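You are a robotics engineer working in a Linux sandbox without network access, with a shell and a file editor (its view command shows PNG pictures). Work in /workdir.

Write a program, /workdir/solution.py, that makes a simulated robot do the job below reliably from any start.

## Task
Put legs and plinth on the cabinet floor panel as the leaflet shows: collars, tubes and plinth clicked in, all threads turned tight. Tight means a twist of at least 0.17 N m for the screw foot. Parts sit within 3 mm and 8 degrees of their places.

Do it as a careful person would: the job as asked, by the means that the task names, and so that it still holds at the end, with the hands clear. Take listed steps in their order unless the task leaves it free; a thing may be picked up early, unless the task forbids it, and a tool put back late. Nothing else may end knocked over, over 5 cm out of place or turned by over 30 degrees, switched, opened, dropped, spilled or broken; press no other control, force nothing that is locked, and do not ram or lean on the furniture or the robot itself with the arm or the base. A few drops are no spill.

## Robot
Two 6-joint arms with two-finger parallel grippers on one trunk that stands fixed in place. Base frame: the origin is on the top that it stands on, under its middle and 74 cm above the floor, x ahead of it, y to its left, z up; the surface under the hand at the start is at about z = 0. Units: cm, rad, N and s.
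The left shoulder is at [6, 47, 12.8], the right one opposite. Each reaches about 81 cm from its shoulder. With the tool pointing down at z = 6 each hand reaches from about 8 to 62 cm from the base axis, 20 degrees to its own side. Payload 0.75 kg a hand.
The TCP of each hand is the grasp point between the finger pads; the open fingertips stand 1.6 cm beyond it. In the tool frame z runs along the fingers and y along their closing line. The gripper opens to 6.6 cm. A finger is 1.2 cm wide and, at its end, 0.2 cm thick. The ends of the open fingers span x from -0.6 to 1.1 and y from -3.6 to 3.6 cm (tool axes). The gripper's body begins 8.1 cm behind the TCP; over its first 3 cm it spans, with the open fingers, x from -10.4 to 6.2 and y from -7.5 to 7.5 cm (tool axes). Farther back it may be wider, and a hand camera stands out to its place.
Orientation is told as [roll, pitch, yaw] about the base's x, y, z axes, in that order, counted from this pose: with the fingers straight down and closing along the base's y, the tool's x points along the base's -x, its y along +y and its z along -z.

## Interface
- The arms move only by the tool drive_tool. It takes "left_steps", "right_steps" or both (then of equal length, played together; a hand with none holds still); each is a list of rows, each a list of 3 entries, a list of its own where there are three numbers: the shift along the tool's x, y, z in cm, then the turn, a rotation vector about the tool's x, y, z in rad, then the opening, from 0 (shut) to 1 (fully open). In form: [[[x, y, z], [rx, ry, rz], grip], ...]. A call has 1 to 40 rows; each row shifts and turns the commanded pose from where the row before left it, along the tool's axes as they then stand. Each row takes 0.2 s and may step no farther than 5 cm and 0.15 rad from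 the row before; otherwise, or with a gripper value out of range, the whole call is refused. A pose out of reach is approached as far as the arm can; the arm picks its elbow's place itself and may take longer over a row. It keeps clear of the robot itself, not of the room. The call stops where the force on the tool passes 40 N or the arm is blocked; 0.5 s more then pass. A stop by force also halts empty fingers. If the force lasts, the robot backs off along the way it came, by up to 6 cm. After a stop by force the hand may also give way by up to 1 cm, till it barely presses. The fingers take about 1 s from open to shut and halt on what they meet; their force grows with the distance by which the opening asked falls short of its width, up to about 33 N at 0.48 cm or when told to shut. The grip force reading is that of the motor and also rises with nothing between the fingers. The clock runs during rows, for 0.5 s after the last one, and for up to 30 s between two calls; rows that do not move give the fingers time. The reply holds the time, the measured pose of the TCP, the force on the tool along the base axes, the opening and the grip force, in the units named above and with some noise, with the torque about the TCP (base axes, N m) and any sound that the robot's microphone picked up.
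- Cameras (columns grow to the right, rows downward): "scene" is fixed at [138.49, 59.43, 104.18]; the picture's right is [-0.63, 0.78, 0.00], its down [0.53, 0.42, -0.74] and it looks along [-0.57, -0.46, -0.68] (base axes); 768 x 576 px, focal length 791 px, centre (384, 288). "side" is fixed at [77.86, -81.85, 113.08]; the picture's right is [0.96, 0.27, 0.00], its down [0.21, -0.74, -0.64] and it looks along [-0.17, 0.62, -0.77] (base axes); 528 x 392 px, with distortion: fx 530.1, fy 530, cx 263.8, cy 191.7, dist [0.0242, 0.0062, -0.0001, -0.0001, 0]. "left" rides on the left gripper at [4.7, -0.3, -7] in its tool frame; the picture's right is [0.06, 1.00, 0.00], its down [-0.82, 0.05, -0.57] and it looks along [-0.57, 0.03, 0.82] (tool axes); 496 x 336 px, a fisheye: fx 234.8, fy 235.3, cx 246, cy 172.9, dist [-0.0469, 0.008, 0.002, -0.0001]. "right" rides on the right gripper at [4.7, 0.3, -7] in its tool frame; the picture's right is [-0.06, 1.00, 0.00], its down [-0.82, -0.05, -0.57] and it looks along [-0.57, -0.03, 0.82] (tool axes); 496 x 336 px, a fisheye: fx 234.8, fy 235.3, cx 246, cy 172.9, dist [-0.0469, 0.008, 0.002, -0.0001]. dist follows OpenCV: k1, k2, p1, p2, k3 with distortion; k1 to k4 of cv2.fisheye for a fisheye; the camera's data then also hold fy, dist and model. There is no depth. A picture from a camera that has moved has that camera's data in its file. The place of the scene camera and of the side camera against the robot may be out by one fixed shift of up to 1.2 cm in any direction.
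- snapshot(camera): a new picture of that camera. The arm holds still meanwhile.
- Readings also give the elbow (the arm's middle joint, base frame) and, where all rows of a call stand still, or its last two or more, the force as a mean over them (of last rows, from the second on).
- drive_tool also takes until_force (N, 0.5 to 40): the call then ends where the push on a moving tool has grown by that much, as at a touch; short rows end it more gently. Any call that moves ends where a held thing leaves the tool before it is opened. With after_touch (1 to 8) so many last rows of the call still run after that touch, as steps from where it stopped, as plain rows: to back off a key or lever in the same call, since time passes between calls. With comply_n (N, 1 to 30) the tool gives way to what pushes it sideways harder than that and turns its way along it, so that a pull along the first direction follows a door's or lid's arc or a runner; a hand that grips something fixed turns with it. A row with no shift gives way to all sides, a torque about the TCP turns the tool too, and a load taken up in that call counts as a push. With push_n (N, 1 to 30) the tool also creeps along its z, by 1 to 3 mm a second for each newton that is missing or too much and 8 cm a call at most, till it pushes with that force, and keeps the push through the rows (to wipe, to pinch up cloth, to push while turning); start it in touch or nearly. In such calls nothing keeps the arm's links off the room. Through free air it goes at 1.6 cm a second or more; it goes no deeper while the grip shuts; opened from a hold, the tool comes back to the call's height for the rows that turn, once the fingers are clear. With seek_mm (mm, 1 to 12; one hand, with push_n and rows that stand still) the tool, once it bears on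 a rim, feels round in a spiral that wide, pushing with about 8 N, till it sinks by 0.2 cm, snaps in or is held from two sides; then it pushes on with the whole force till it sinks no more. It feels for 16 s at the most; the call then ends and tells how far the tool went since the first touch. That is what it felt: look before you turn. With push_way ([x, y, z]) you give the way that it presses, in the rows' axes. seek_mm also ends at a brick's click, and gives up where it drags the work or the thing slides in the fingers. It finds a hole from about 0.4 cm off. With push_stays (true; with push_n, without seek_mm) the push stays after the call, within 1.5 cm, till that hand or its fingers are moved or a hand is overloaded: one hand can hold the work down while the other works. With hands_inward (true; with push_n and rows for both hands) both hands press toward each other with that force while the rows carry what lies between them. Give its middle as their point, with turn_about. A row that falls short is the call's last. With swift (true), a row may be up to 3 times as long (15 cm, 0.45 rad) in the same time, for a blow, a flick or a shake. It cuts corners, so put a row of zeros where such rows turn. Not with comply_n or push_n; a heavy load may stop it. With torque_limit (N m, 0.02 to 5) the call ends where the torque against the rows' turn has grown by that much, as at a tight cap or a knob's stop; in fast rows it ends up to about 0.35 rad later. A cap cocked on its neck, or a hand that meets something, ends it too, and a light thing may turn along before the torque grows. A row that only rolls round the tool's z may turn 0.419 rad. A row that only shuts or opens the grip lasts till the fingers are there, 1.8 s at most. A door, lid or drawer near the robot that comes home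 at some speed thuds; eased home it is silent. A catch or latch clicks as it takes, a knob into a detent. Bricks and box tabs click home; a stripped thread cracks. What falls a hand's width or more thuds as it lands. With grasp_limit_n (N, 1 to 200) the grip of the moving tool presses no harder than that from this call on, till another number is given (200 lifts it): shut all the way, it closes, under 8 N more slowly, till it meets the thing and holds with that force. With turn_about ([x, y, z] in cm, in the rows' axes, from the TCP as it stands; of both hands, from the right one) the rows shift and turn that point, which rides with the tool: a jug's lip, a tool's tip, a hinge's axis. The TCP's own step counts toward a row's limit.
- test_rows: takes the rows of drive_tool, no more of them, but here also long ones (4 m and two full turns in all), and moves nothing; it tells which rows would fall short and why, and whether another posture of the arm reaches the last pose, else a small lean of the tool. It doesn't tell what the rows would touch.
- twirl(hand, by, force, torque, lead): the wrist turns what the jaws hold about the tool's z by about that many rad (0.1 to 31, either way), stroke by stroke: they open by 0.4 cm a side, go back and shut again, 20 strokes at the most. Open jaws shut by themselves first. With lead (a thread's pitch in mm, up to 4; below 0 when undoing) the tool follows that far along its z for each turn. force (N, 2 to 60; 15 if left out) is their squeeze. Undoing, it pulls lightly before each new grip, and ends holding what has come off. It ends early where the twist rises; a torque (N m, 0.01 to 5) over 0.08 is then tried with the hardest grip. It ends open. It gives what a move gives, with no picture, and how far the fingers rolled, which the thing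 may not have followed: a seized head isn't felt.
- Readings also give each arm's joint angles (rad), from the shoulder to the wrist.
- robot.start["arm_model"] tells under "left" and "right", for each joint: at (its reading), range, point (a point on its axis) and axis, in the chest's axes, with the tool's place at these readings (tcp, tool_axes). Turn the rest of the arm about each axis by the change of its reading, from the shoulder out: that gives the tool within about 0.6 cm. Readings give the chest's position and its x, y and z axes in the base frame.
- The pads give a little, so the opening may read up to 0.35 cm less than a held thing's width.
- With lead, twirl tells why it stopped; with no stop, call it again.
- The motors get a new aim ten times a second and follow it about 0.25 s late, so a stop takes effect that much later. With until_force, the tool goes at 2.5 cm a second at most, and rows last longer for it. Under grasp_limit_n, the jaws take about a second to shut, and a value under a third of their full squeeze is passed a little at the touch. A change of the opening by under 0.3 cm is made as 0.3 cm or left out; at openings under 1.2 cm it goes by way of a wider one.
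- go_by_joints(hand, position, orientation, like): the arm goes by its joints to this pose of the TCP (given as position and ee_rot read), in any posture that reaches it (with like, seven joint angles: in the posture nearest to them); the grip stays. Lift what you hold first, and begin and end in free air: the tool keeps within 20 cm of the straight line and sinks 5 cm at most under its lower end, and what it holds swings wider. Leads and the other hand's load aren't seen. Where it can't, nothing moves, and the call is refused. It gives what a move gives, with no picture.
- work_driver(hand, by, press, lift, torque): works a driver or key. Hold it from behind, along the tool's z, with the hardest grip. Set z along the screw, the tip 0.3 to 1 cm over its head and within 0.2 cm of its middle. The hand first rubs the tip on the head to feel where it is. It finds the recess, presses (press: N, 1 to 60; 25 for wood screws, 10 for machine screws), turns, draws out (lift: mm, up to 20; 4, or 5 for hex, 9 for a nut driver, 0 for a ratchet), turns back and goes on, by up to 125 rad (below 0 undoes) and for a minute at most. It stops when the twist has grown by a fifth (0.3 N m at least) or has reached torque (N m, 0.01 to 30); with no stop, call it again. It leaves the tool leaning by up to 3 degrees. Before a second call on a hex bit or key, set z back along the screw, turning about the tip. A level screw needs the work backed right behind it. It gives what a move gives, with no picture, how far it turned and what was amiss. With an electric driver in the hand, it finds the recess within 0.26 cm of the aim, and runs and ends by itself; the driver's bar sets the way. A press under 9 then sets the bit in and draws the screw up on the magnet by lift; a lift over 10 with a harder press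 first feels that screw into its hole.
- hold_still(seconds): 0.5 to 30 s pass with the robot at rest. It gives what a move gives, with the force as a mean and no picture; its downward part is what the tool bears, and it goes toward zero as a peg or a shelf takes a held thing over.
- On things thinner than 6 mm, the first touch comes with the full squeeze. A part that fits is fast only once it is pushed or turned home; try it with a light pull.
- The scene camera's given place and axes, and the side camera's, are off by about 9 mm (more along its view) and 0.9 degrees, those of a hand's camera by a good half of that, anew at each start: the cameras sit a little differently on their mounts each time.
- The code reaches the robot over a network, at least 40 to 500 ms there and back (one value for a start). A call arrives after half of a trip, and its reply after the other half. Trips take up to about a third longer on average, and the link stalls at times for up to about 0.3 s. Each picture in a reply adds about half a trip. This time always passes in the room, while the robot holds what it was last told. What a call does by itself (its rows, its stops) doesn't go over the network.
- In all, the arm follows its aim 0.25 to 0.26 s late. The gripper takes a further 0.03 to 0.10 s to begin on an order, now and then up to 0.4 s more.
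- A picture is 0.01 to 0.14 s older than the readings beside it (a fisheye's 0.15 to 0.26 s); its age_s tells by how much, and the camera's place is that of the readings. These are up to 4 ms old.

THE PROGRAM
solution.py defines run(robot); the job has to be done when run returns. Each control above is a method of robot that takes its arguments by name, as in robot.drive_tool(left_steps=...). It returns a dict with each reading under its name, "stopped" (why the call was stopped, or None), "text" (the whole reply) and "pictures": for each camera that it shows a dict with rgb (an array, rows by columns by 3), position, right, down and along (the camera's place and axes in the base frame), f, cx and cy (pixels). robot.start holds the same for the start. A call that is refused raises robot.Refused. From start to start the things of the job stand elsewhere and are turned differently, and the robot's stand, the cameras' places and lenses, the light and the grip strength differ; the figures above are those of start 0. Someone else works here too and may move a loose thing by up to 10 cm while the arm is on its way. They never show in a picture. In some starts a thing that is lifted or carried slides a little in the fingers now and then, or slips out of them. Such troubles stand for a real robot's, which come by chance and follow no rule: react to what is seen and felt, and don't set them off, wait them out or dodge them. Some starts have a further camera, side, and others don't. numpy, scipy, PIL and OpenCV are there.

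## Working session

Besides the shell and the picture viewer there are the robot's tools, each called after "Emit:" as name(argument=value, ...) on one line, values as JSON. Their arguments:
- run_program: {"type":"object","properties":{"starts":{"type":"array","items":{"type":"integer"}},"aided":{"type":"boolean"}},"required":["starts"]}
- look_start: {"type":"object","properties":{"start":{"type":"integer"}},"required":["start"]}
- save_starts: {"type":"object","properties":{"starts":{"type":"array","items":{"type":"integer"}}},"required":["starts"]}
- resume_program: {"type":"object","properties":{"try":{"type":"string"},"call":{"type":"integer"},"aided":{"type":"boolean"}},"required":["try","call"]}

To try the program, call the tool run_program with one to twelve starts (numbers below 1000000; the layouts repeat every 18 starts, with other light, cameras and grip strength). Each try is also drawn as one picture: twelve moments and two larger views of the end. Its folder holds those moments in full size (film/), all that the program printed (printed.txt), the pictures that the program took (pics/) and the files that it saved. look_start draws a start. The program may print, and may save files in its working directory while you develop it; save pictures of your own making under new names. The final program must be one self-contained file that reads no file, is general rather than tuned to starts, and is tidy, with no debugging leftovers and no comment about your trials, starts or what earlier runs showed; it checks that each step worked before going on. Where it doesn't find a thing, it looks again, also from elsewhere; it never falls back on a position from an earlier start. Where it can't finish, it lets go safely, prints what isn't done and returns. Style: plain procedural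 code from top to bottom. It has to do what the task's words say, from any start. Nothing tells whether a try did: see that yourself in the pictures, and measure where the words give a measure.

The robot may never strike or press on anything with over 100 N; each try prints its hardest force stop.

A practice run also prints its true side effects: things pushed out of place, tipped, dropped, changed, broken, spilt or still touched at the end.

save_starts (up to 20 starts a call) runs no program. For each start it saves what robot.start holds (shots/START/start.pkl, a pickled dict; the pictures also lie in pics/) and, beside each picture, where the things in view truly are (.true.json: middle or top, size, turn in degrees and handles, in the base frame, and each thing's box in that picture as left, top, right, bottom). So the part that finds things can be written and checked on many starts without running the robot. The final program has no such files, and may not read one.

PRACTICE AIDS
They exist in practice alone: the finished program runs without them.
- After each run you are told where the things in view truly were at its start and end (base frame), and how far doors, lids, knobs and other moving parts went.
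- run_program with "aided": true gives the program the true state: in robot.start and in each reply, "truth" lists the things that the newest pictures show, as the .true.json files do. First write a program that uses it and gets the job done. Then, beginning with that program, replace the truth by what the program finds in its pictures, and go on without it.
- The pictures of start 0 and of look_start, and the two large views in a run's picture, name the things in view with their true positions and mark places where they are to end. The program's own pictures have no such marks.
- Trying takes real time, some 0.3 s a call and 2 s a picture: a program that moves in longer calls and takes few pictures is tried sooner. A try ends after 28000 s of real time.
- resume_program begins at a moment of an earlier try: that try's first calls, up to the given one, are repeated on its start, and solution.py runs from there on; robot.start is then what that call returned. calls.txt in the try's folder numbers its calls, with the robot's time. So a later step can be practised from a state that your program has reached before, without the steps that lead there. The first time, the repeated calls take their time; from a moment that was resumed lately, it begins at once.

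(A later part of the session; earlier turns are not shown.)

```bash
cd /workdir/dev; cat p1_geom.py p2_kin.py p3_shapes.py
```

```text
import itertools

import numpy as np
import cv2
from scipy.spatial import ConvexHull
from scipy.spatial.transform import Rotation

# ---------------------------------------------------------------- poses (cm, rad)

UP = np.array([0.0, 0.0, 1.0])
TOOL_DOWN = np.diag([-1.0, 1.0, -1.0])


def unit(v):
    return v / (np.linalg.norm(v, axis=-1, keepdims=True) + 1e-12)


def rot(w):
    return Rotation.from_rotvec(np.asarray(w, float)).as_matrix()


def rotvec(R):
    return Rotation.from_matrix(R).as_rotvec()


def pose(p=(0, 0, 0), R=None):
    T = np.eye(4)
    T[:3, 3] = p
    if R is not None:
        T[:3, :3] = R
    return T


def inv(T):
    return np.linalg.inv(T)


def frame(p, axes):
    """The pose at p whose axes are nearest to the three given ones."""
    u, _, vt = np.linalg.svd(np.array(axes, float).T)
    return pose(p, u @ vt)


def put(T, P):
    return np.asarray(P, float) @ T[:3, :3].T + T[:3, 3]


def nudged(T, d):
    """T shifted by d[:3] and turned about its own origin by d[3:], both in the outer frame."""
    return pose(T[:3, 3] + d[:3], rot(d[3:]) @ T[:3, :3])


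def shifted(T, d):
    return pose(T[:3, 3] + np.asarray(d, float), T[:3, :3])


def gap(A, B):
    """The nudge that takes pose B to pose A."""
    return np.r_[A[:3, 3] - B[:3, 3], rotvec(A[:3, :3] @ B[:3, :3].T)]


def yaw_of(T):
    return np.arctan2(T[1, 0], T[0, 0])


def lean_of(T):
    return np.arccos(np.clip(T[2, 2], -1, 1))


def wrap(a):
    return (a + np.pi) % (2 * np.pi) - np.pi


# ---------------------------------------------------------------- cameras

def camera_pose(pic):
    return frame(pic["position"], [pic["right"], pic["down"], pic["along"]])


def bend(pic, r):
    """Distance from the picture's centre, in focal lengths, of a ray at angle r to the axis."""
    k = pic.get("dist", np.zeros(5))
    if pic.get("model") == "fisheye":
        s = r * r
        return r * (1 + s * (k[0] + s * (k[1] + s * (k[2] + s * k[3]))))
    t = np.tan(np.minimum(r, 1.2))
    return t * (1 + t * t * (k[0] + t * t * k[1]))


def project(pic, P):
    """Pixels of points given in the camera's frame."""
    rho = np.hypot(P[..., 0], P[..., 1]) + 1e-9
    s = bend(pic, np.minimum(np.arctan2(rho, P[..., 2]), 1.7)) / rho
    return np.stack([pic["cx"] - 0.5 + pic["f"] * s * P[..., 0],
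                     pic["cy"] - 0.5 + pic.get("fy", pic["f"]) * s * P[..., 1]], -1)


def rays(pic, uv):
    """Unit rays in the camera's frame through pixels."""
    x = (uv[..., 0] + 0.5 - pic["cx"]) / pic["f"]
    y = (uv[..., 1] + 0.5 - pic["cy"]) / pic.get("fy", pic["f"])
    d = np.hypot(x, y) + 1e-9
    table = np.linspace(0, 1.5 if pic.get("model") == "fisheye" else 1.1, 1500)
    r = np.interp(d, bend(pic, table), table)
    return np.stack([np.sin(r) * x / d, np.sin(r) * y / d, np.cos(r)], -1)


def in_picture(pic, uv, margin=3):
    h, w = pic["rgb"].shape[:2]
    ok = (uv[..., 0] > margin) & (uv[..., 0] < w - 1 - margin) & (uv[..., 1] > margin) & (uv[..., 1] < h - 1 - margin)
    if pic.get("model") == "fisheye":
        ok &= np.hypot(uv[..., 0] - pic["cx"], uv[..., 1] - pic["cy"]) < 0.5 * w - 3 - margin
    return ok


def pixel_grid(pic, step):
    h, w = pic["rgb"].shape[:2]
    return np.stack(np.meshgrid(np.arange((step - 1) / 2, w, step), np.arange((step - 1) / 2, h, step)), -1)


def sample(image, uv):
    m = np.ascontiguousarray(uv, np.float32)
    return cv2.remap(image, m, None, cv2.INTER_LINEAR, borderMode=cv2.BORDER_REPLICATE)

# ---------------------------------------------------------------- the arms' kinematics

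JOINTS = [0, 1, 3, 4, 5, 6]


def arm_from_model(model, chest):
    points = put(chest, np.array(model["point"])[JOINTS])
    axes = unit(np.array(model["axis"])[JOINTS] @ chest[:3, :3].T)
    return {"at": np.array(model["at"])[JOINTS], "range": np.array(model["range"])[JOINTS],
            "points": points, "axes": axes, "tool": chest @ frame(model["tcp"], model["tool_axes"])}


def forward(arm, q):
    """The tool's pose and its Jacobian at joint angles q."""
    T = np.eye(4)
    points, axes = [], []
    for point, axis, R in zip(arm["points"], arm["axes"], rot(arm["axes"] * (q - arm["at"])[:, None])):
        points.append(put(T, point))
        axes.append(T[:3, :3] @ axis)
        T = T @ pose(point - R @ point, R)
    T = T @ arm["tool"]
    axes = np.array(axes)
    return T, np.vstack([np.cross(axes, T[:3, 3] - np.array(points)).T, axes.T])


def inverse(arm, T, q):
    """Joint angles near q for a tool pose, and how far they fall short of it."""
    scale = np.array([1, 1, 1, 20, 20, 20.0])
    for _ in range(60):
        now, J = forward(arm, q)
        e = gap(T, now) * scale
        if np.linalg.norm(e) < 1e-3:
            break
        J = J * scale[:, None]
        step = np.linalg.solve(J.T @ J + 0.3 * np.eye(6), J.T @ e)
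        q = np.clip(q + step * min(1, 0.3 / (np.abs(step).max() + 1e-9)), arm["range"][:, 0], arm["range"][:, 1])
        q[[2, 4]] = np.maximum(q[[2, 4]], [0.25, 0.05])
    return q, np.linalg.norm(e)


def read_pose(reply, hand):
    return pose(reply[hand + "_position"], Rotation.from_euler("xyz", reply[hand + "_ee_rot"]).as_matrix() @ TOOL_DOWN)


def read_joints(reply, hand):
    return np.array(reply[hand + "_joint angles"], float)[JOINTS]

# ---------------------------------------------------------------- shapes of the kit's parts and of the fingers

ROOM, FINGER, BLACK, WHITE, STRIPE, MAT, WOOD, BLUE, CREAM, TABLE, SHADE = range(11)
COLOURS = np.array([[140, 132, 120], [35, 35, 35], [32, 32, 33], [232, 232, 232], [155, 165, 185], [100, 107, 120],
                    [135, 95, 45], [105, 113, 132], [200, 195, 175], [195, 192, 183], [125, 120, 103]], float)


def ring(r, z0, z1, colour, bore=0.0):
    return {"r": r, "z": (z0, z1), "bore": bore, "colour": colour}


def hull(points, colour, traced=True):
    """A convex solid: its faces' planes and its sharp edges."""
    h = ConvexHull(np.array(points, float))
    edges = [h.points[np.delete(h.simplices[i], k)] for i in range(len(h.simplices))
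             for k, j in enumerate(h.neighbors[i]) if i < j and h.equations[i, :3] @ h.equations[j, :3] < 0.999]
    return {"planes": np.unique(h.equations.round(5), axis=0), "edges": edges if traced else [], "colour": colour,
            "low": h.min_bound, "high": h.max_bound, "z": (h.min_bound[2], h.max_bound[2])}


def box(x, y, z, colour, traced=True):
    return hull([(a, b, c) for a in x for b in y for c in z], colour, traced)


# The panel's frame: origin in the middle of its upper face, -x toward the edge marked for the plinth.
HOLES = np.array([[-3.5, -13.5, 0], [6.0, -13.5, 0], [-3.5, 13.5, 0], [6.0, 13.5, 0]])
HOLE_RADIUS = 1.72
PANEL_TOP = 2.7
MAT_TOP = 0.9
IN_STAND = np.array([-15.1, 0, 0.9])

# A part's origin is the middle of its underside; the plinth's lies between the tips of its two hooks.
SHAPES = {
    "panel": [dict(box((-10.5, 10.5), (-19, 19), (-1.8, 0), WOOD), top=WHITE, patch=((-9.8, -18.7), (-8.4, 18.7), STRIPE), holes=HOLES)],
    "board": [box((-19.7, 11.3), (-40, 40), (-2.7, -2.0), WOOD), box((-19.48, 11.08), (-39.78, 39.78), (-2.6, -1.8), MAT),
              box((-28, 13), (-55, 55), (-3, -2.7), TABLE, False)]
             + [box((-18.2, -4.0), (y - 2, y + 2), (-1.8, -0.4), WOOD) for y in (26.2, 35.2)]
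             + [box(x, (y - 1.5, y + 1.5), (-1.8, 0.4), WOOD) for y in (-8, 8) for x in ((-19.3, -17.93), (-16.67, -15.3))],
    "collar": [ring(1.66, 0, 1.0, BLACK), ring(2.79, 1.0, 1.38, BLACK), ring(2.13, 1.38, 3.36, BLACK)],
    "tube": [ring(1.665, 0, 8.14, BLACK)],
    "foot": [ring(1.17, 0, 2.9, BLACK), ring(2.55, 2.9, 4.0, BLACK)],
    "clip": [dict(ring(2.24, 0, 1.6, SHADE, 1.75), top=CREAM), dict(box((-2.6, -2.1), (-0.55, 0.55), (0, 1.6), SHADE), top=CREAM),
             dict(box((-4.2, -2.6), (-0.8, 0.8), (0, 1.6), SHADE), top=CREAM, patch=((-3.85, -0.45), (-2.95, 0.45), SHADE))],
    "plinth": [dict(box((-2.8, -1.6), (-19, 19), (-2.7, 6.5), BLUE), top=STRIPE)]
              + [box(x, (y - w, y + w), z, ROOM, False) for y in (-13.5, 13.5)
                 for x, w, z in (((-1.6, -1.5), 1.2, (0.9, 3.5)), ((-1.5, 0.4), 0.5, (1.4, 1.9)), ((-0.35, 0.35), 0.35, (0, 1.4)))],
}


# The leaflet stands beyond the board's plinth side; the hands keep out of these steps of room.
LEAFLET_ROOM = [box((-55, x), (-26, 26), (-3, z), ROOM) for x, z in ((-24.5, 6), (-30, 15), (-36, 24))]


def thing(kind, T):
    return {"kind": kind, "T": T, "shape": SHAPES[kind]}


def colour_at(solid, P):
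    """The colours at points on a solid whose upper face differs from its sides and may bear a patch and holes."""
    colour = np.full(len(P), solid["top"])
    if "patch" in solid:
        low, high, patch = solid["patch"]
        colour[((P[:, :2] > low) & (P[:, :2] < high)).all(1)] = patch
    for hole in solid.get("holes", []):
        colour[np.linalg.norm(P - hole, axis=1) < HOLE_RADIUS] = solid["colour"]
    colour[P[:, 2] < solid["z"][1] - 1e-3] = solid["colour"]
    return colour


def cast(things, origin, directions):
    """For rays from one point: the distance, colour and number of the first thing that each meets."""
    n = len(directions)
    depth, colour, owner = np.full(n, 1e4), np.full(n, ROOM), np.full(n, -1)
    with np.errstate(divide="ignore", invalid="ignore"):
        for k, t in enumerate(things):
            o = (origin - t["T"][:3, 3]) @ t["T"][:3, :3]
            d = directions @ t["T"][:3, :3] + 1e-12
            for s in t["shape"]:
                if "planes" in s:
                    slope = d @ s["planes"][:, :3].T
                    at = -(s["planes"][:, :3] @ o + s["planes"][:, 3]) / slope
                    near = np.where(slope < 0, at, -1e9).max(1)
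                    far = np.where(slope > 0, at, 1e9).min(1)
                else:
                    a, b = d[:, 0] ** 2 + d[:, 1] ** 2, d[:, :2] @ o[:2]
                    root = np.sqrt(b * b - a * (o[:2] @ o[:2] - s["r"] ** 2))
                    z0, z1 = (s["z"][0] - o[2]) / d[:, 2], (s["z"][1] - o[2]) / d[:, 2]
                    near = np.maximum((-b - root) / a, np.minimum(z0, z1))
                    far = np.minimum((-b + root) / a, np.maximum(z0, z1))
                    if s["bore"]:
                        root = np.sqrt(b * b - a * (o[:2] @ o[:2] - s["bore"] ** 2))
                        near = np.where((near > (-b - root) / a) & (near < (-b + root) / a), (-b + root) / a, near)
                hit = (near < far) & (near > 0) & (near < depth)
                depth[hit], colour[hit], owner[hit] = near[hit], s["colour"], k
                if "top" in s:
                    colour[hit] = colour_at(s, o + d[hit] * near[hit, None])
    return depth, colour, owner


def render(pic, C, things, uv):
    """What the camera at C should show at some pixels: distances, colours and the things' numbers."""
    return [a.reshape(uv.shape[:-1]) for a in cast(things, C[:3, 3], rays(pic, uv.reshape(-1, 2)) @ C[:3, :3].T)]


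def line_points(a, b, step):
    a, b = np.array(a, float), np.array(b, float)
    n = max(2, int(np.linalg.norm(b - a) / step))
    return np.hstack([a + (b - a) * ((np.arange(n) + 0.5) / n)[:, None], np.tile(unit(b - a), (n, 1))])


def circle_points(centre, r, step):
    a = np.linspace(0, 2 * np.pi, max(16, int(2 * np.pi * r / step)), endpoint=False)
    return np.c_[centre + r * np.c_[np.cos(a), np.sin(a), 0 * a], -np.sin(a), np.cos(a), 0 * a]


def outline(t, eye):
    """Points and directions, in the thing's own frame, along the lines where it may show an edge."""
    o = put(inv(t["T"]), eye)
    step = {"panel": 0.7, "board": 0.7, "plinth": 0.3, "clip": 0.18}.get(t["kind"], 0.25)
    out = [np.zeros((0, 6))]
    for s in t["shape"]:
        if "planes" in s:
            out += [line_points(a, b, step) for a, b in s["edges"]]
        else:
            out += [circle_points([0, 0, z], r, step) for z in s["z"] for r in (s["r"], s["bore"]) if r]
            if np.hypot(o[0], o[1]) > s["r"]:
                for side in (-1, 1):
                    a = np.arctan2(o[1], o[0]) + side * np.arccos(s["r"] / np.hypot(o[0], o[1]))
                    x, y = s["r"] * np.cos(a), s["r"] * np.sin(a)
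                    out.append(line_points([x, y, s["z"][0]], [x, y, s["z"][1]], step))
        out += [circle_points(hole, HOLE_RADIUS, 0.25) for hole in s.get("holes", [])]
        if "patch" in s:
            (x0, y0), (x1, y1), _ = s["patch"]
            corners = [(x, y, s["z"][1]) for x, y in ((x0, y0), (x1, y0), (x1, y1), (x0, y1))]
            out += [line_points(corners[i - 1], corners[i], step) for i in range(4)]
    return np.vstack(out)


def finger_shape(side):
    tip = [(x, side * y, 1.63) for x in (-0.17, 0.82) for y in (0, 0.18)]
    root = [(x, side * y, -3) for x in (-1.79, 1.75) for y in (0.44, 2.16)]
    blade = hull(tip + root, FINGER, False)
    blade["edges"] = [np.array(e) for e in ((tip[0], tip[2]), (tip[0], root[0]), (tip[3], root[3]))]
    heel = [(x, side * y, z) for y in (0.4, 3.6) for x, z in ((-2, -3), (1.8, -3), (2.7, -4.4), (2.7, -6), (1.8, -8), (-3.2, -8))]
    return [blade, hull(heel, FINGER, False)]


FINGERS = {side: finger_shape(side) for side in (-1, 1)}


def fingers(tool, width):
    return [{"kind": "finger", "T": tool @ pose([0, side * width / 2, 0]), "shape": FINGERS[side]} for side in (-1, 1)]


def surface_points(points, step):
    """Points about `step` apart on the faces of the convex hull of some points."""
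    h = ConvexHull(np.array(points, float))
    out = []
    for a, b, c in h.points[h.simplices]:
        n = int(max(np.linalg.norm(b - a), np.linalg.norm(c - a), np.linalg.norm(c - b)) / step) + 1
        out += [a + (b - a) * i / n + (c - a) * j / n for i in range(n + 1) for j in range(n + 1 - i)]
    out = np.array(out)
    return out[np.unique(np.round(out / step), axis=0, return_index=True)[1]]


def box_points(x, y, z, step):
    return surface_points([(a, b, c) for a in x for b in y for c in z], step)


BLADE_POINTS = surface_points([(x, y, 1.63) for x in (-0.2, 0.85) for y in (0, 0.25)]
                              + [(x, y, -3) for x in (-1.8, 1.8) for y in (0.4, 2.2)], 0.7)
HEEL_POINTS = box_points((-2.6, 2.6), (0.3, 2.5), (-8.1, -3.4), 1.1)
BODY_POINTS = np.vstack([box_points((-3.5, 2.7), (-7.5, 7.5), (-13, -8.1), 1.6), box_points((2.7, 6.2), (-1.8, 1.8), (-10, -5.8), 1.2),
                         box_points((-10.4, -3.5), (-2.5, 2.5), (-14, -8.1), 2.0), box_points((-3.5, 3.5), (-3.5, 3.5), (-23, -13), 2.5)])


def hand_points(width, blades=True):
    finger = (np.vstack([BLADE_POINTS, HEEL_POINTS]) if blades else HEEL_POINTS) + [0, width / 2, 0]
    return np.vstack([finger, finger * [1, -1, 1], BODY_POINTS])


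def distance(things, P):
    """How far each point is from the nearest of the things; less than zero inside."""
    least = np.full(P.shape[:-1], 1e3)
    for t in things:
        p = (P - t["T"][:3, 3]) @ t["T"][:3, :3]
        for s in t["shape"]:
            if "planes" in s:
                d = np.maximum(s["low"] - p, p - s["high"])
            else:
                r = np.hypot(p[..., 0], p[..., 1])
                d = np.stack([np.maximum(r - s["r"], s["bore"] - r) if s["bore"] else r - s["r"],
                              np.maximum(s["z"][0] - p[..., 2], p[..., 2] - s["z"][1])], -1)
            least = np.minimum(least, np.sqrt((np.maximum(d, 0) ** 2).sum(-1)) + np.minimum(d.max(-1), 0))
    return least
```

```bash
cd /workdir/dev; cat p4_fit.py p4b_find.py
```

```text
# ---------------------------------------------------------------- fitting the shapes to a picture

def picture(pic):
    """The picture with its float copy, its gain in each channel and the colours that things should have in it."""
    return dict(pic, image=pic["rgb"].astype(np.float32), gain=np.ones(3), colours=COLOURS)


def judge_light(pic, C, things, before=1.0):
    """Set a picture's gain and colours by how bright it shows the mat, the panel and the plinth."""
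    uv = pixel_grid(pic, 10)
    colour = render(pic, C, things, uv)[1]
    known = np.isin(colour, (MAT, WHITE, BLUE)) & in_picture(pic, uv)
    gains = np.geomspace(0.5, 2.6, 120)
    wanted = np.minimum(COLOURS[colour[known]] * gains[:, None, None], 255)
    misfit = np.minimum(np.log(wanted / (sample(pic["image"], uv)[known] + 1)) ** 2, 0.2) * (1 + (colour[known, None] == MAT))
    pic["gain"] = gains[(misfit.sum(1) + 3 * np.log(gains[:, None] / before) ** 2).argmin(0)]
    pic["colours"] = np.minimum(COLOURS * pic["gain"], 255)


def visible_edges(pic, C, things, used):
    """The edges that the things numbered in `used` should show from the camera pose C."""
    eye, to_camera = C[:3, 3], inv(C)
    rows = [outline(things[k], eye) for k in used]
    owner = np.concatenate([np.full(len(r), k) for k, r in zip(used, rows)])
    local = np.vstack([r[:, :3] for r in rows])
    P = np.vstack([put(things[k]["T"], r[:, :3]) for k, r in zip(used, rows)])
    D = np.vstack([r[:, 3:] @ things[k]["T"][:3, :3].T for k, r in zip(used, rows)])
    Pc = put(to_camera, P)
    uv = project(pic, Pc)
    along = project(pic, put(to_camera, P + 0.01 * D)) - uv
    keep = in_picture(pic, uv, 5) & (Pc[:, 2] > 0)
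    owner, local, P, uv, along = owner[keep], local[keep], P[keep], uv[keep], along[keep]
    normal = unit(along)[:, ::-1] * [1, -1]
    steps = np.array([-2.5, -0.3, 0.3, 2.5])
    depth, colour, hit = render(pic, C, things, uv[:, None] + normal[:, None] * steps[:, None])
    keep = (colour[:, 0] == colour[:, 1]) & (colour[:, 2] == colour[:, 3]) & (colour[:, 1] != colour[:, 2])
    keep &= (depth[:, 1:3].min(1) > np.linalg.norm(P - eye, axis=1) * 0.97 - 0.1) & (hit[:, 1:3] == owner[:, None]).any(1)
    keep &= (colour != FINGER).all(1)
    keep &= (colour != ROOM).all(1) | np.isin(colour, (BLACK, WHITE)).any(1)
    keep &= np.linalg.norm(pic["colours"][colour[:, 2]] - pic["colours"][colour[:, 1]], axis=1) > 55 * min(1, pic["gain"].mean())
    return {"owner": owner[keep], "local": local[keep], "uv": uv[keep], "normal": normal[keep],
            "sides": colour[keep, 1:3], "weight": np.minimum(1, np.linalg.norm(along[keep], axis=1) * 100 * 0.25 / 2.5)}


def edge_strength(pic, edges, reach):
    """How well the picture matches each edge at every half pixel along its normal."""
    steps = np.arange(-reach - 2, reach + 2.01, 0.5)
    at = edges["uv"][:, None] + edges["normal"][:, None] * steps[:, None]
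    along = edges["normal"][:, None, ::-1] * [1, -1]
    line = (sample(pic["image"], at) + sample(pic["image"], at + along) + sample(pic["image"], at - along)) / 3
    a, b = pic["colours"][edges["sides"][:, 0]], pic["colours"][edges["sides"][:, 1]]
    level = np.einsum("nsc,nc->ns", line, (b - a) / ((b - a) ** 2).sum(1)[:, None])
    strength = level[:, 6:-2] - level[:, 2:-6]
    bright = np.log(line.mean(2) + 15)
    off = np.maximum(np.abs(bright[:, :-8] - np.log(a.mean(1) + 15)[:, None]), np.abs(bright[:, 8:] - np.log(b.mean(1) + 15)[:, None]))
    likeness = np.exp(-(np.maximum(off - 0.35, 0) / 0.35) ** 2) * in_picture(pic, at[:, 4:-4], 2)
    return steps[4:-4], strength, likeness


def find_edges(pic, edges, reach):
    """How far along its normal each edge shows, and whether it shows at all."""
    steps, strength, likeness = edge_strength(pic, edges, reach)
    peak = np.zeros_like(strength, bool)
    peak[:, 1:-1] = (strength[:, 1:-1] >= strength[:, :-2]) & (strength[:, 1:-1] > strength[:, 2:])
    score = np.minimum(strength, 0.6) * likeness * peak
    k = np.clip((score * (1 - 0.4 * (steps / reach) ** 2)).argmax(1), 1, len(steps) - 2)
    i = np.arange(len(k))
    a, b, c = strength[i, k - 1], strength[i, k], strength[i, k + 1]
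    return steps[k] + 0.5 * np.clip(0.5 * (c - a) / (2 * b - a - c + 1e-9), -1, 1), score[i, k] > 0.15


def edge_slopes(pic, C, things, edges):
    """Where each edge lies, and the pixels that it moves along its normal per shift of its thing."""
    poses = np.array([t["T"] for t in things])[edges["owner"]]
    P = np.einsum("nij,nj->ni", poses[:, :3, :3], edges["local"]) + poses[:, :3, 3]
    to_camera = inv(C)
    return P, np.stack([((project(pic, put(to_camera, P + 0.01 * e)) - edges["uv"]) * edges["normal"]).sum(1) * 100 for e in np.eye(3)], 1)


def fit(pic, C, things, spread, free=None, used=None, reaches=(12, 8, 5, 3, 2, 2)):
    """Fit the camera's pose, and the poses of the free things, to the edges in a picture.

    spread is the covariance of the camera's guess, and free maps a thing's number to the covariance of its guess.
    The free things are updated in place. Returns the camera's pose, the covariance of all that was fitted
    and, for each thing, how many edges it should show against known things and how many of them were found."""
    free = free or {}
    used = [k for k, t in enumerate(things) if t["kind"] != "finger"] if used is None else used
    riders = {k: [k] + [i for i, t in enumerate(things) if "hole" in t and things[k]["kind"] == "panel"] for k in free}
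    n = 6 + 6 * len(free)
    prior = np.zeros((n, n))
    for j, S in enumerate([spread] + list(free.values())):
        prior[6 * j:6 * j + 6, 6 * j:6 * j + 6] = np.linalg.inv(S)
    guesses = [C] + [things[k]["T"] for k in free]
    H, seen = prior, np.zeros((len(things), 2))
    for reach in reaches:
        edges = visible_edges(pic, C, things, used)
        if len(edges["uv"]) < 5:
            break
        offset, found = find_edges(pic, edges, reach)
        P, g = edge_slopes(pic, C, things, edges)
        J = np.hstack([-g, -np.cross(P - C[:3, 3], g)] + [np.hstack([g, np.cross(P - things[k]["T"][:3, 3], g)])
                                                         * np.isin(edges["owner"], riders[k])[:, None] for k in free])
        drift = np.concatenate([gap(a, b) for a, b in zip([C] + [things[k]["T"] for k in free], guesses)])
        step = np.zeros(n)
        for width in np.geomspace(reach, max(0.5, reach / 6), 6):
            w = found * edges["weight"] / (1 + ((offset - J @ step) / width) ** 2) ** 2 / max(1.0, width) ** 2
            H = prior + (J.T * w) @ J
            step = np.linalg.solve(H, (J.T * w) @ offset - prior @ drift)
        C = nudged(C, step[:6])
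        for j, k in enumerate(free):
            origin = things[k]["T"][:3, 3]
            move = nudged(pose(origin), step[6 + 6 * j:12 + 6 * j]) @ pose(-origin)
            for i in riders[k]:
                things[i]["T"] = move @ things[i]["T"]
        good = found & (np.abs(offset - J @ step) < 1.0)
        sure = edges["weight"] * (edges["sides"] != ROOM).all(1)
        seen = np.stack([np.bincount(edges["owner"], w, len(things)) for w in (sure, sure * good)], 1)
    return C, np.linalg.inv(H), seen


def share(seen):
    return seen[..., 1].sum() / max(seen[..., 0].sum(), 1)


def covariance(shift, turn):
    return np.diag(np.r_[np.ones(3) * shift, np.ones(3) * turn] ** 2)


def level(shift, turn=1e-3):
    """The covariance of a thing that stands on a level face."""
    return covariance([shift, shift, 1e-3], [1e-4, 1e-4, turn])


def align_roughly(pic, C, things, spread):
    """The camera pose within its spread at which the picture's light and dark best match the things."""
    h, w = pic["rgb"].shape[:2]
    uv = pixel_grid(pic, 9)
    solid = [t for t in things if t["kind"] != "finger" and not t.get("held")]
    carried = [t for t in things if t["kind"] == "finger" or t.get("held")]
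    depth, colour, _ = render(pic, C, solid, uv)
    clear = (render(pic, C, carried, uv)[2] < 0) & in_picture(pic, uv, 0)
    mask = cv2.resize(cv2.erode(clear.astype(np.float32), np.ones((2, 2))), (w, h))
    keep = (colour != ROOM) & (depth < 80)
    P, wanted = rays(pic, uv[keep]) @ C[:3, :3].T * depth[keep, None], np.log(COLOURS[colour[keep]] + 20)
    wanted = np.c_[wanted.mean(1), 1.5 * (wanted[:, 0] - wanted[:, 2])]
    image = np.log(pic["image"] + 20)
    image = np.dstack([image.mean(2), 1.5 * (image[..., 0] - image[..., 2]), mask])
    image = cv2.GaussianBlur(image, (0, 0), 1.5)
    random = np.random.default_rng(0)
    prior = np.linalg.inv(spread)
    mean, S = np.zeros(6), spread
    for _ in range(7):
        tries = np.vstack([mean, random.multivariate_normal(mean, S, 250)])
        at = project(pic, (P - tries[:, None, :3]) @ (rot(tries[:, 3:]) @ C[:3, :3]))
        got = sample(image, at)
        weight = got[..., 2:] * in_picture(pic, at, 0)[..., None]
        total = weight.sum(1, keepdims=True) + 1e-6
        a = got[..., :2] - (got[..., :2] * weight).sum(1, keepdims=True) / total
        b = wanted - (wanted * weight).sum(1, keepdims=True) / total
        score = (a * b * weight).sum((1, 2)) / np.sqrt((a * a * weight).sum((1, 2)) * (b * b * weight).sum((1, 2)) + 1e-6)
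        score -= 0.003 * np.einsum("ni,ij,nj->n", tries, prior, tries)
        best = tries[np.argsort(-score)[:20]]
        S = 0.7 * np.cov(best.T) + 0.3 * S
        mean = best.mean(0)
    return nudged(C, mean)


def fit_mount(pic, mount, width):
    """Where the hand's camera really sits, told by the outline of the fingers, and the share of it that was found."""
    blades = [{"kind": "blade", "T": f["T"], "shape": [dict(f["shape"][0], colour=BLACK)]} for f in fingers(np.eye(4), width)]
    edges = visible_edges(pic, mount, blades, [0, 1])
    P = np.array([put(blades[k]["T"], p) for k, p in zip(edges["owner"], edges["local"])])
    outward = np.where(edges["sides"][:, :1] == BLACK, 3, -3) * edges["normal"]
    grey = np.log(cv2.GaussianBlur(pic["image"].mean(2), (0, 0), 1.5) + 20)
    span = np.arange(-1.8, 1.81, 0.15)
    tries = np.stack(np.meshgrid(span, span, span), -1).reshape(-1, 3)
    uv = project(pic, (P - mount[:3, 3] - tries[:, None]) @ mount[:3, :3])
    score = np.clip(sample(grey, uv + outward) - sample(grey, uv - outward), -1, 0.8).mean(1)
    best = score.argmax()
    pic = dict(pic, colours=COLOURS.copy())
    pic["colours"][[BLACK, ROOM]] = np.median(sample(pic["image"], np.stack([uv[best] - outward, uv[best] + outward])), 1)
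    mount = fit(pic, shifted(mount, tries[best]), blades, covariance(0.5, 0.005), reaches=(8, 5, 3, 2, 2))[0]
    edges = visible_edges(pic, mount, blades, [0, 1])
    if len(edges["uv"]) < 5:
        return mount, 0.0
    offset, found = find_edges(pic, edges, 2)
    return mount, np.mean(found & (np.abs(offset) < 1))

# ---------------------------------------------------------------- finding the kit and its loose parts

KIT = {"collar": 4, "tube": 4, "clip": 2, "foot": 4}


def guess_panel(pic, C):
    """The poses at which the picture, seen from above, is most like a white panel on a darker ground."""
    xs, ys, span = np.arange(-5, 115, 0.5), np.arange(-75, 75, 0.5), np.arange(-30, 30.1, 0.5)
    uv = project(pic, put(inv(C), np.stack(np.broadcast_arrays(xs[:, None], ys, PANEL_TOP), -1)))
    image = np.log(sample(pic["image"].mean(2), uv) + 20)
    image += np.random.default_rng(0).normal(0, 0.05, image.shape).astype(np.float32)
    yaws, scores, poses = np.radians(np.arange(0, 360, 4)), [], []
    for yaw in yaws:
        x, y, _ = np.moveaxis(np.stack(np.broadcast_arrays(span[:, None], span, 0), -1) @ rot(UP * yaw), -1, 0)
        white, ground = (np.abs(x) < 10.5) & (np.abs(y) < 19), (x > -16) & (x < 11.5) & (np.abs(y) < 24)
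        scores.append(cv2.matchTemplate(image, np.float32(white), cv2.TM_CCOEFF_NORMED, mask=np.float32(ground)))
    scores = np.nan_to_num(scores)
    for _ in range(6):
        k, i, j = np.unravel_index(scores.argmax(), scores.shape)
        scores[:, max(i - 24, 0):i + 24, max(j - 24, 0):j + 24] = -1
        poses += [pose([xs[i] + 30, ys[j] + 30, PANEL_TOP], rot(UP * (yaws[k] + flip))) for flip in (0, np.pi)]
    return poses


def find_kit(pic):
    """The panel, the board under it and the plinth in the board's stand as one picture shows them, or None."""
    spread, fits = covariance(1.2, 0.02), []
    for T in guess_panel(pic, camera_pose(pic)):
        kit = [{"kind": "board", "T": T, "shape": SHAPES["panel"] + SHAPES["board"]}]
        judge_light(pic, camera_pose(pic), kit)
        C, _, seen = fit(pic, camera_pose(pic), kit, spread, {0: level(2, 0.1)}, reaches=(16, 12, 8, 5, 3, 2, 2))
        fits.append((seen[0, 1], C, kit[0]["T"]))
    _, C, T = max(fits, key=lambda f: f[0])
    things = [thing("panel", T), thing("board", T), thing("plinth", T @ pose(IN_STAND))]
    judge_light(pic, C, things)
    seen = fit(pic, C, things, spread, {0: level(1, 0.03), 2: level(0.5, 0.005)})[2]
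    trace("kit", None, T[:3, 3], np.degrees(yaw_of(T)), [round(f[0]) for f in fits], seen.round().tolist(), pic["gain"])
    return things if share(seen[0]) > 0.55 and seen[:, 1].sum() > 60 else None


def footing(job, P):
    """Points brought down on what they stand on: the panel, the mat or the table."""
    P = P * [1, 1, 0] + (job["board"]["T"][2, 3] - PANEL_TOP) * UP
    for t, solid in ((job["board"], SHAPES["board"][1]), (job["panel"], SHAPES["panel"][0])):
        p = put(inv(t["T"]), P)[..., :2]
        P[((p > solid["low"][:2]) & (p < solid["high"][:2])).all(-1), 2] = t["T"][2, 3] + solid["high"][2]
    return P


def ground(job, step):
    """A grid of points on and round the board."""
    x, y = np.meshgrid(np.arange(-29, 18, step), np.arange(-56, 56, step))
    return footing(job, put(job["board"]["T"], np.dstack([x, y, 0 * x])))


def sight(view):
    """A view with an image of its brightness, and of how far off the known things lie behind each pixel."""
    pic, C, things = view
    h, w = pic["rgb"].shape[:2]
    depth, colour, _ = render(pic, C, things, pixel_grid(pic, 4))
    depth = np.where(cv2.dilate(np.uint8(colour == FINGER), np.ones((5, 5))), 0, depth)
    bright = (cv2.GaussianBlur(pic["image"], (0, 0), 0.7) / pic["gain"]).mean(2)
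    return pic, C, np.float32(np.dstack([bright, cv2.resize(np.float32(depth), (w, h), interpolation=cv2.INTER_NEAREST)]))


def brightness(seen_from, P):
    """How bright a table of points shows, and which of them are in plain view."""
    pic, C, image = seen_from
    p = put(inv(C), P)
    uv = project(pic, p)
    got = sample(image, uv)
    return got[..., 0], in_picture(pic, uv) & (np.linalg.norm(p, axis=-1) < got[..., 1])


def blackness(sights, P):
    """For rows of points: the sum of how black each is in the view that shows it least so, and how many are seen at all."""
    least, seen = np.ones(P.shape[:-1]), np.zeros(P.shape[:-1], bool)
    for bright, sees in (brightness(s, P) for s in sights):
        least, seen = np.where(sees, np.minimum(least, np.clip((82 - bright) / 24, 0, 1)), least), seen | sees
    return (least * seen).sum(1), seen.sum(1)


def black_bodies(job, sights, kind):
    """Places, and how well the views show a part's body there as black and the air close round it as not."""
    around = np.random.default_rng(0).uniform([-4, -4, 0.2], [4, 4, 9.5], (30000, 3))
    d = distance([thing(kind, np.eye(4))], around)
    body, air = around[(d > -0.45) & (d < -0.12)][:100], around[(d > 0.4) & (d < 1.1)][:120]
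    P = ground(job, 0.6).reshape(-1, 3)
    black, seen = blackness(sights, P[:, None] + body[:12])
    P = P[np.argsort(np.maximum(0.3 * seen, 2) - black)[:3000]]
    (a, m), (b, n) = (blackness(sights, P[:, None] + points) for points in (body, air))
    return P, a / np.maximum(m, 50) - b / np.maximum(n, 1)


def rings(job, sights):
    """Places, and how well the views show edges along the two rims of a clip that lies there."""
    step, rim = 0.125, SHAPES["clip"][0]
    P, span = ground(job, step), np.arange(-20, 21) * step
    z = span + 1j * span[:, None]
    band = np.exp(-(np.minimum(abs(abs(z) - rim["r"]), abs(abs(z) - rim["bore"])) / 0.12) ** 2)
    kernel = band / band.sum() * np.exp(2j * np.angle(z))
    total, count = 0, 1
    for bright, sees in (brightness(s, P + rim["z"][1] * UP) for s in sights):
        dy, dx = np.gradient(np.log(bright + 20))
        field = np.exp(2j * np.arctan2(dy, dx)) * np.minimum(np.hypot(dx, dy) / 0.04, 1) * sees
        total = total + cv2.filter2D(field.real, -1, kernel.real) + cv2.filter2D(field.imag, -1, kernel.imag)
        count = count + cv2.filter2D(sees * 1.0, -1, abs(kernel))
    return P[::2, ::2].reshape(-1, 3), (total / count)[::2, ::2].ravel()


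def candidates(job, sights, kind):
    """The likeliest poses of standing parts of a kind."""
    P, score = rings(job, sights) if kind == "clip" else black_bodies(job, sights, kind)
    best = []
    for p in P[np.argsort(-score)][:np.sum(score > 0.15)]:
        if len(best) < 20 and apart(p, best + known_parts(job), 2.5):
            best.append(thing(kind, pose(p)))
    return best


def known_parts(job):
    return [t for t in job["things"] if t["kind"] in KIT]


def apart(p, things, least):
    return all(np.hypot(*(p - t["T"][:3, 3])[:2]) > least for t in things)


def match_outline(views, part, reach=(1.35, 1.35)):
    """Shift a part, within a reach along its own axes, to where its outline best matches all views at once.

    Returns how much of it shows there."""
    xs, ys = (np.arange(-r, r + 0.01, 0.15) for r in reach)
    shifts = np.array([(x, y, 0) for x in xs for y in ys]) @ part["T"][:3, :3].T
    total, count = np.zeros(len(shifts)), 20
    for pic, C, things in views:
        edges = visible_edges(pic, C, things + [part], [len(things)])
        if len(edges["uv"]):
            uv = project(pic, put(inv(C), put(part["T"], edges["local"]) + shifts[:, None]))
            contrast = np.clip(0.6 * np.diff(np.log(pic["colours"][edges["sides"]].mean(2) + 20))[:, 0], -0.35, 0.35)
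            a, b = (sample(pic["image"], uv + side * edges["normal"]).mean(2) + 20 for side in (-1.5, 1.5))
            total += np.clip(np.log(b / a) / np.copysign(np.maximum(abs(contrast), 0.1), contrast), -0.5, 1) @ edges["weight"]
            count += edges["weight"].sum()
    part["T"] = shifted(part["T"], shifts[total.argmax()])
    return total.max() / count


def find_again(job, big):
    """Move the panel, with all that sits in it, or the plinth to where the scene camera shows it, if that is elsewhere."""
    pic, far = snapshot(job, "scene"), dict(big)
    judge_light(pic, job["scene"], job["things"])
    riders = [t for t in job["things"] if t is big or big is job["panel"] and "hole" in t]
    views = [(pic, job["scene"], obstacles(job, *riders, *job["kept_clear"]))]
    gain = match_outline(views, far, (10.5 if big is job["panel"] else 0.45, 10.5)) - match_outline(views, dict(big))
    shift = (far["T"] - big["T"])[:3, 3]
    trace("again?", None, big["kind"], round(gain, 3), shift)
    if gain > 0.025:
        for t in riders:
            t["T"] = shifted(t["T"], shift)


def missing(job, kind):
    return KIT[kind] - sum(t["kind"] == kind for t in job["things"])


def find_parts(job, views):
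    """Add the loose parts that the views show to the job's things, as many as are missing of each kind."""
    sights = [sight(view) for view in views]
    parts = [part for kind in KIT if missing(job, kind) for part in candidates(job, sights, kind)]
    for score, part in sorted(((match_outline(views, part), part) for part in parts), key=lambda pair: -pair[0]):
        kind = part["kind"]
        if score > 0.3 and missing(job, kind) and apart(part["T"][:3, 3], known_parts(job), 3.2):
            turned = [thing(kind, pose(part["T"][:3, 3], rot(UP * yaw))) for yaw in np.radians(np.arange(0, 360, 15 if kind == "clip" else 360))]
            scores = [match_outline(views, t) for t in turned]
            trace("found", None, kind, turned[np.argmax(scores)]["T"][:3, 3], 15 * np.argmax(scores), round(max(scores), 2))
            if max(scores) > (0.42 if kind == "clip" else 0.52):
                part = dict(turned[np.argmax(scores)], spread=level(0.3, 0.15 if kind == "clip" else 1e-3))
                for things in [job["things"]] + [view[2] for view in views]:
                    things.append(part)
```

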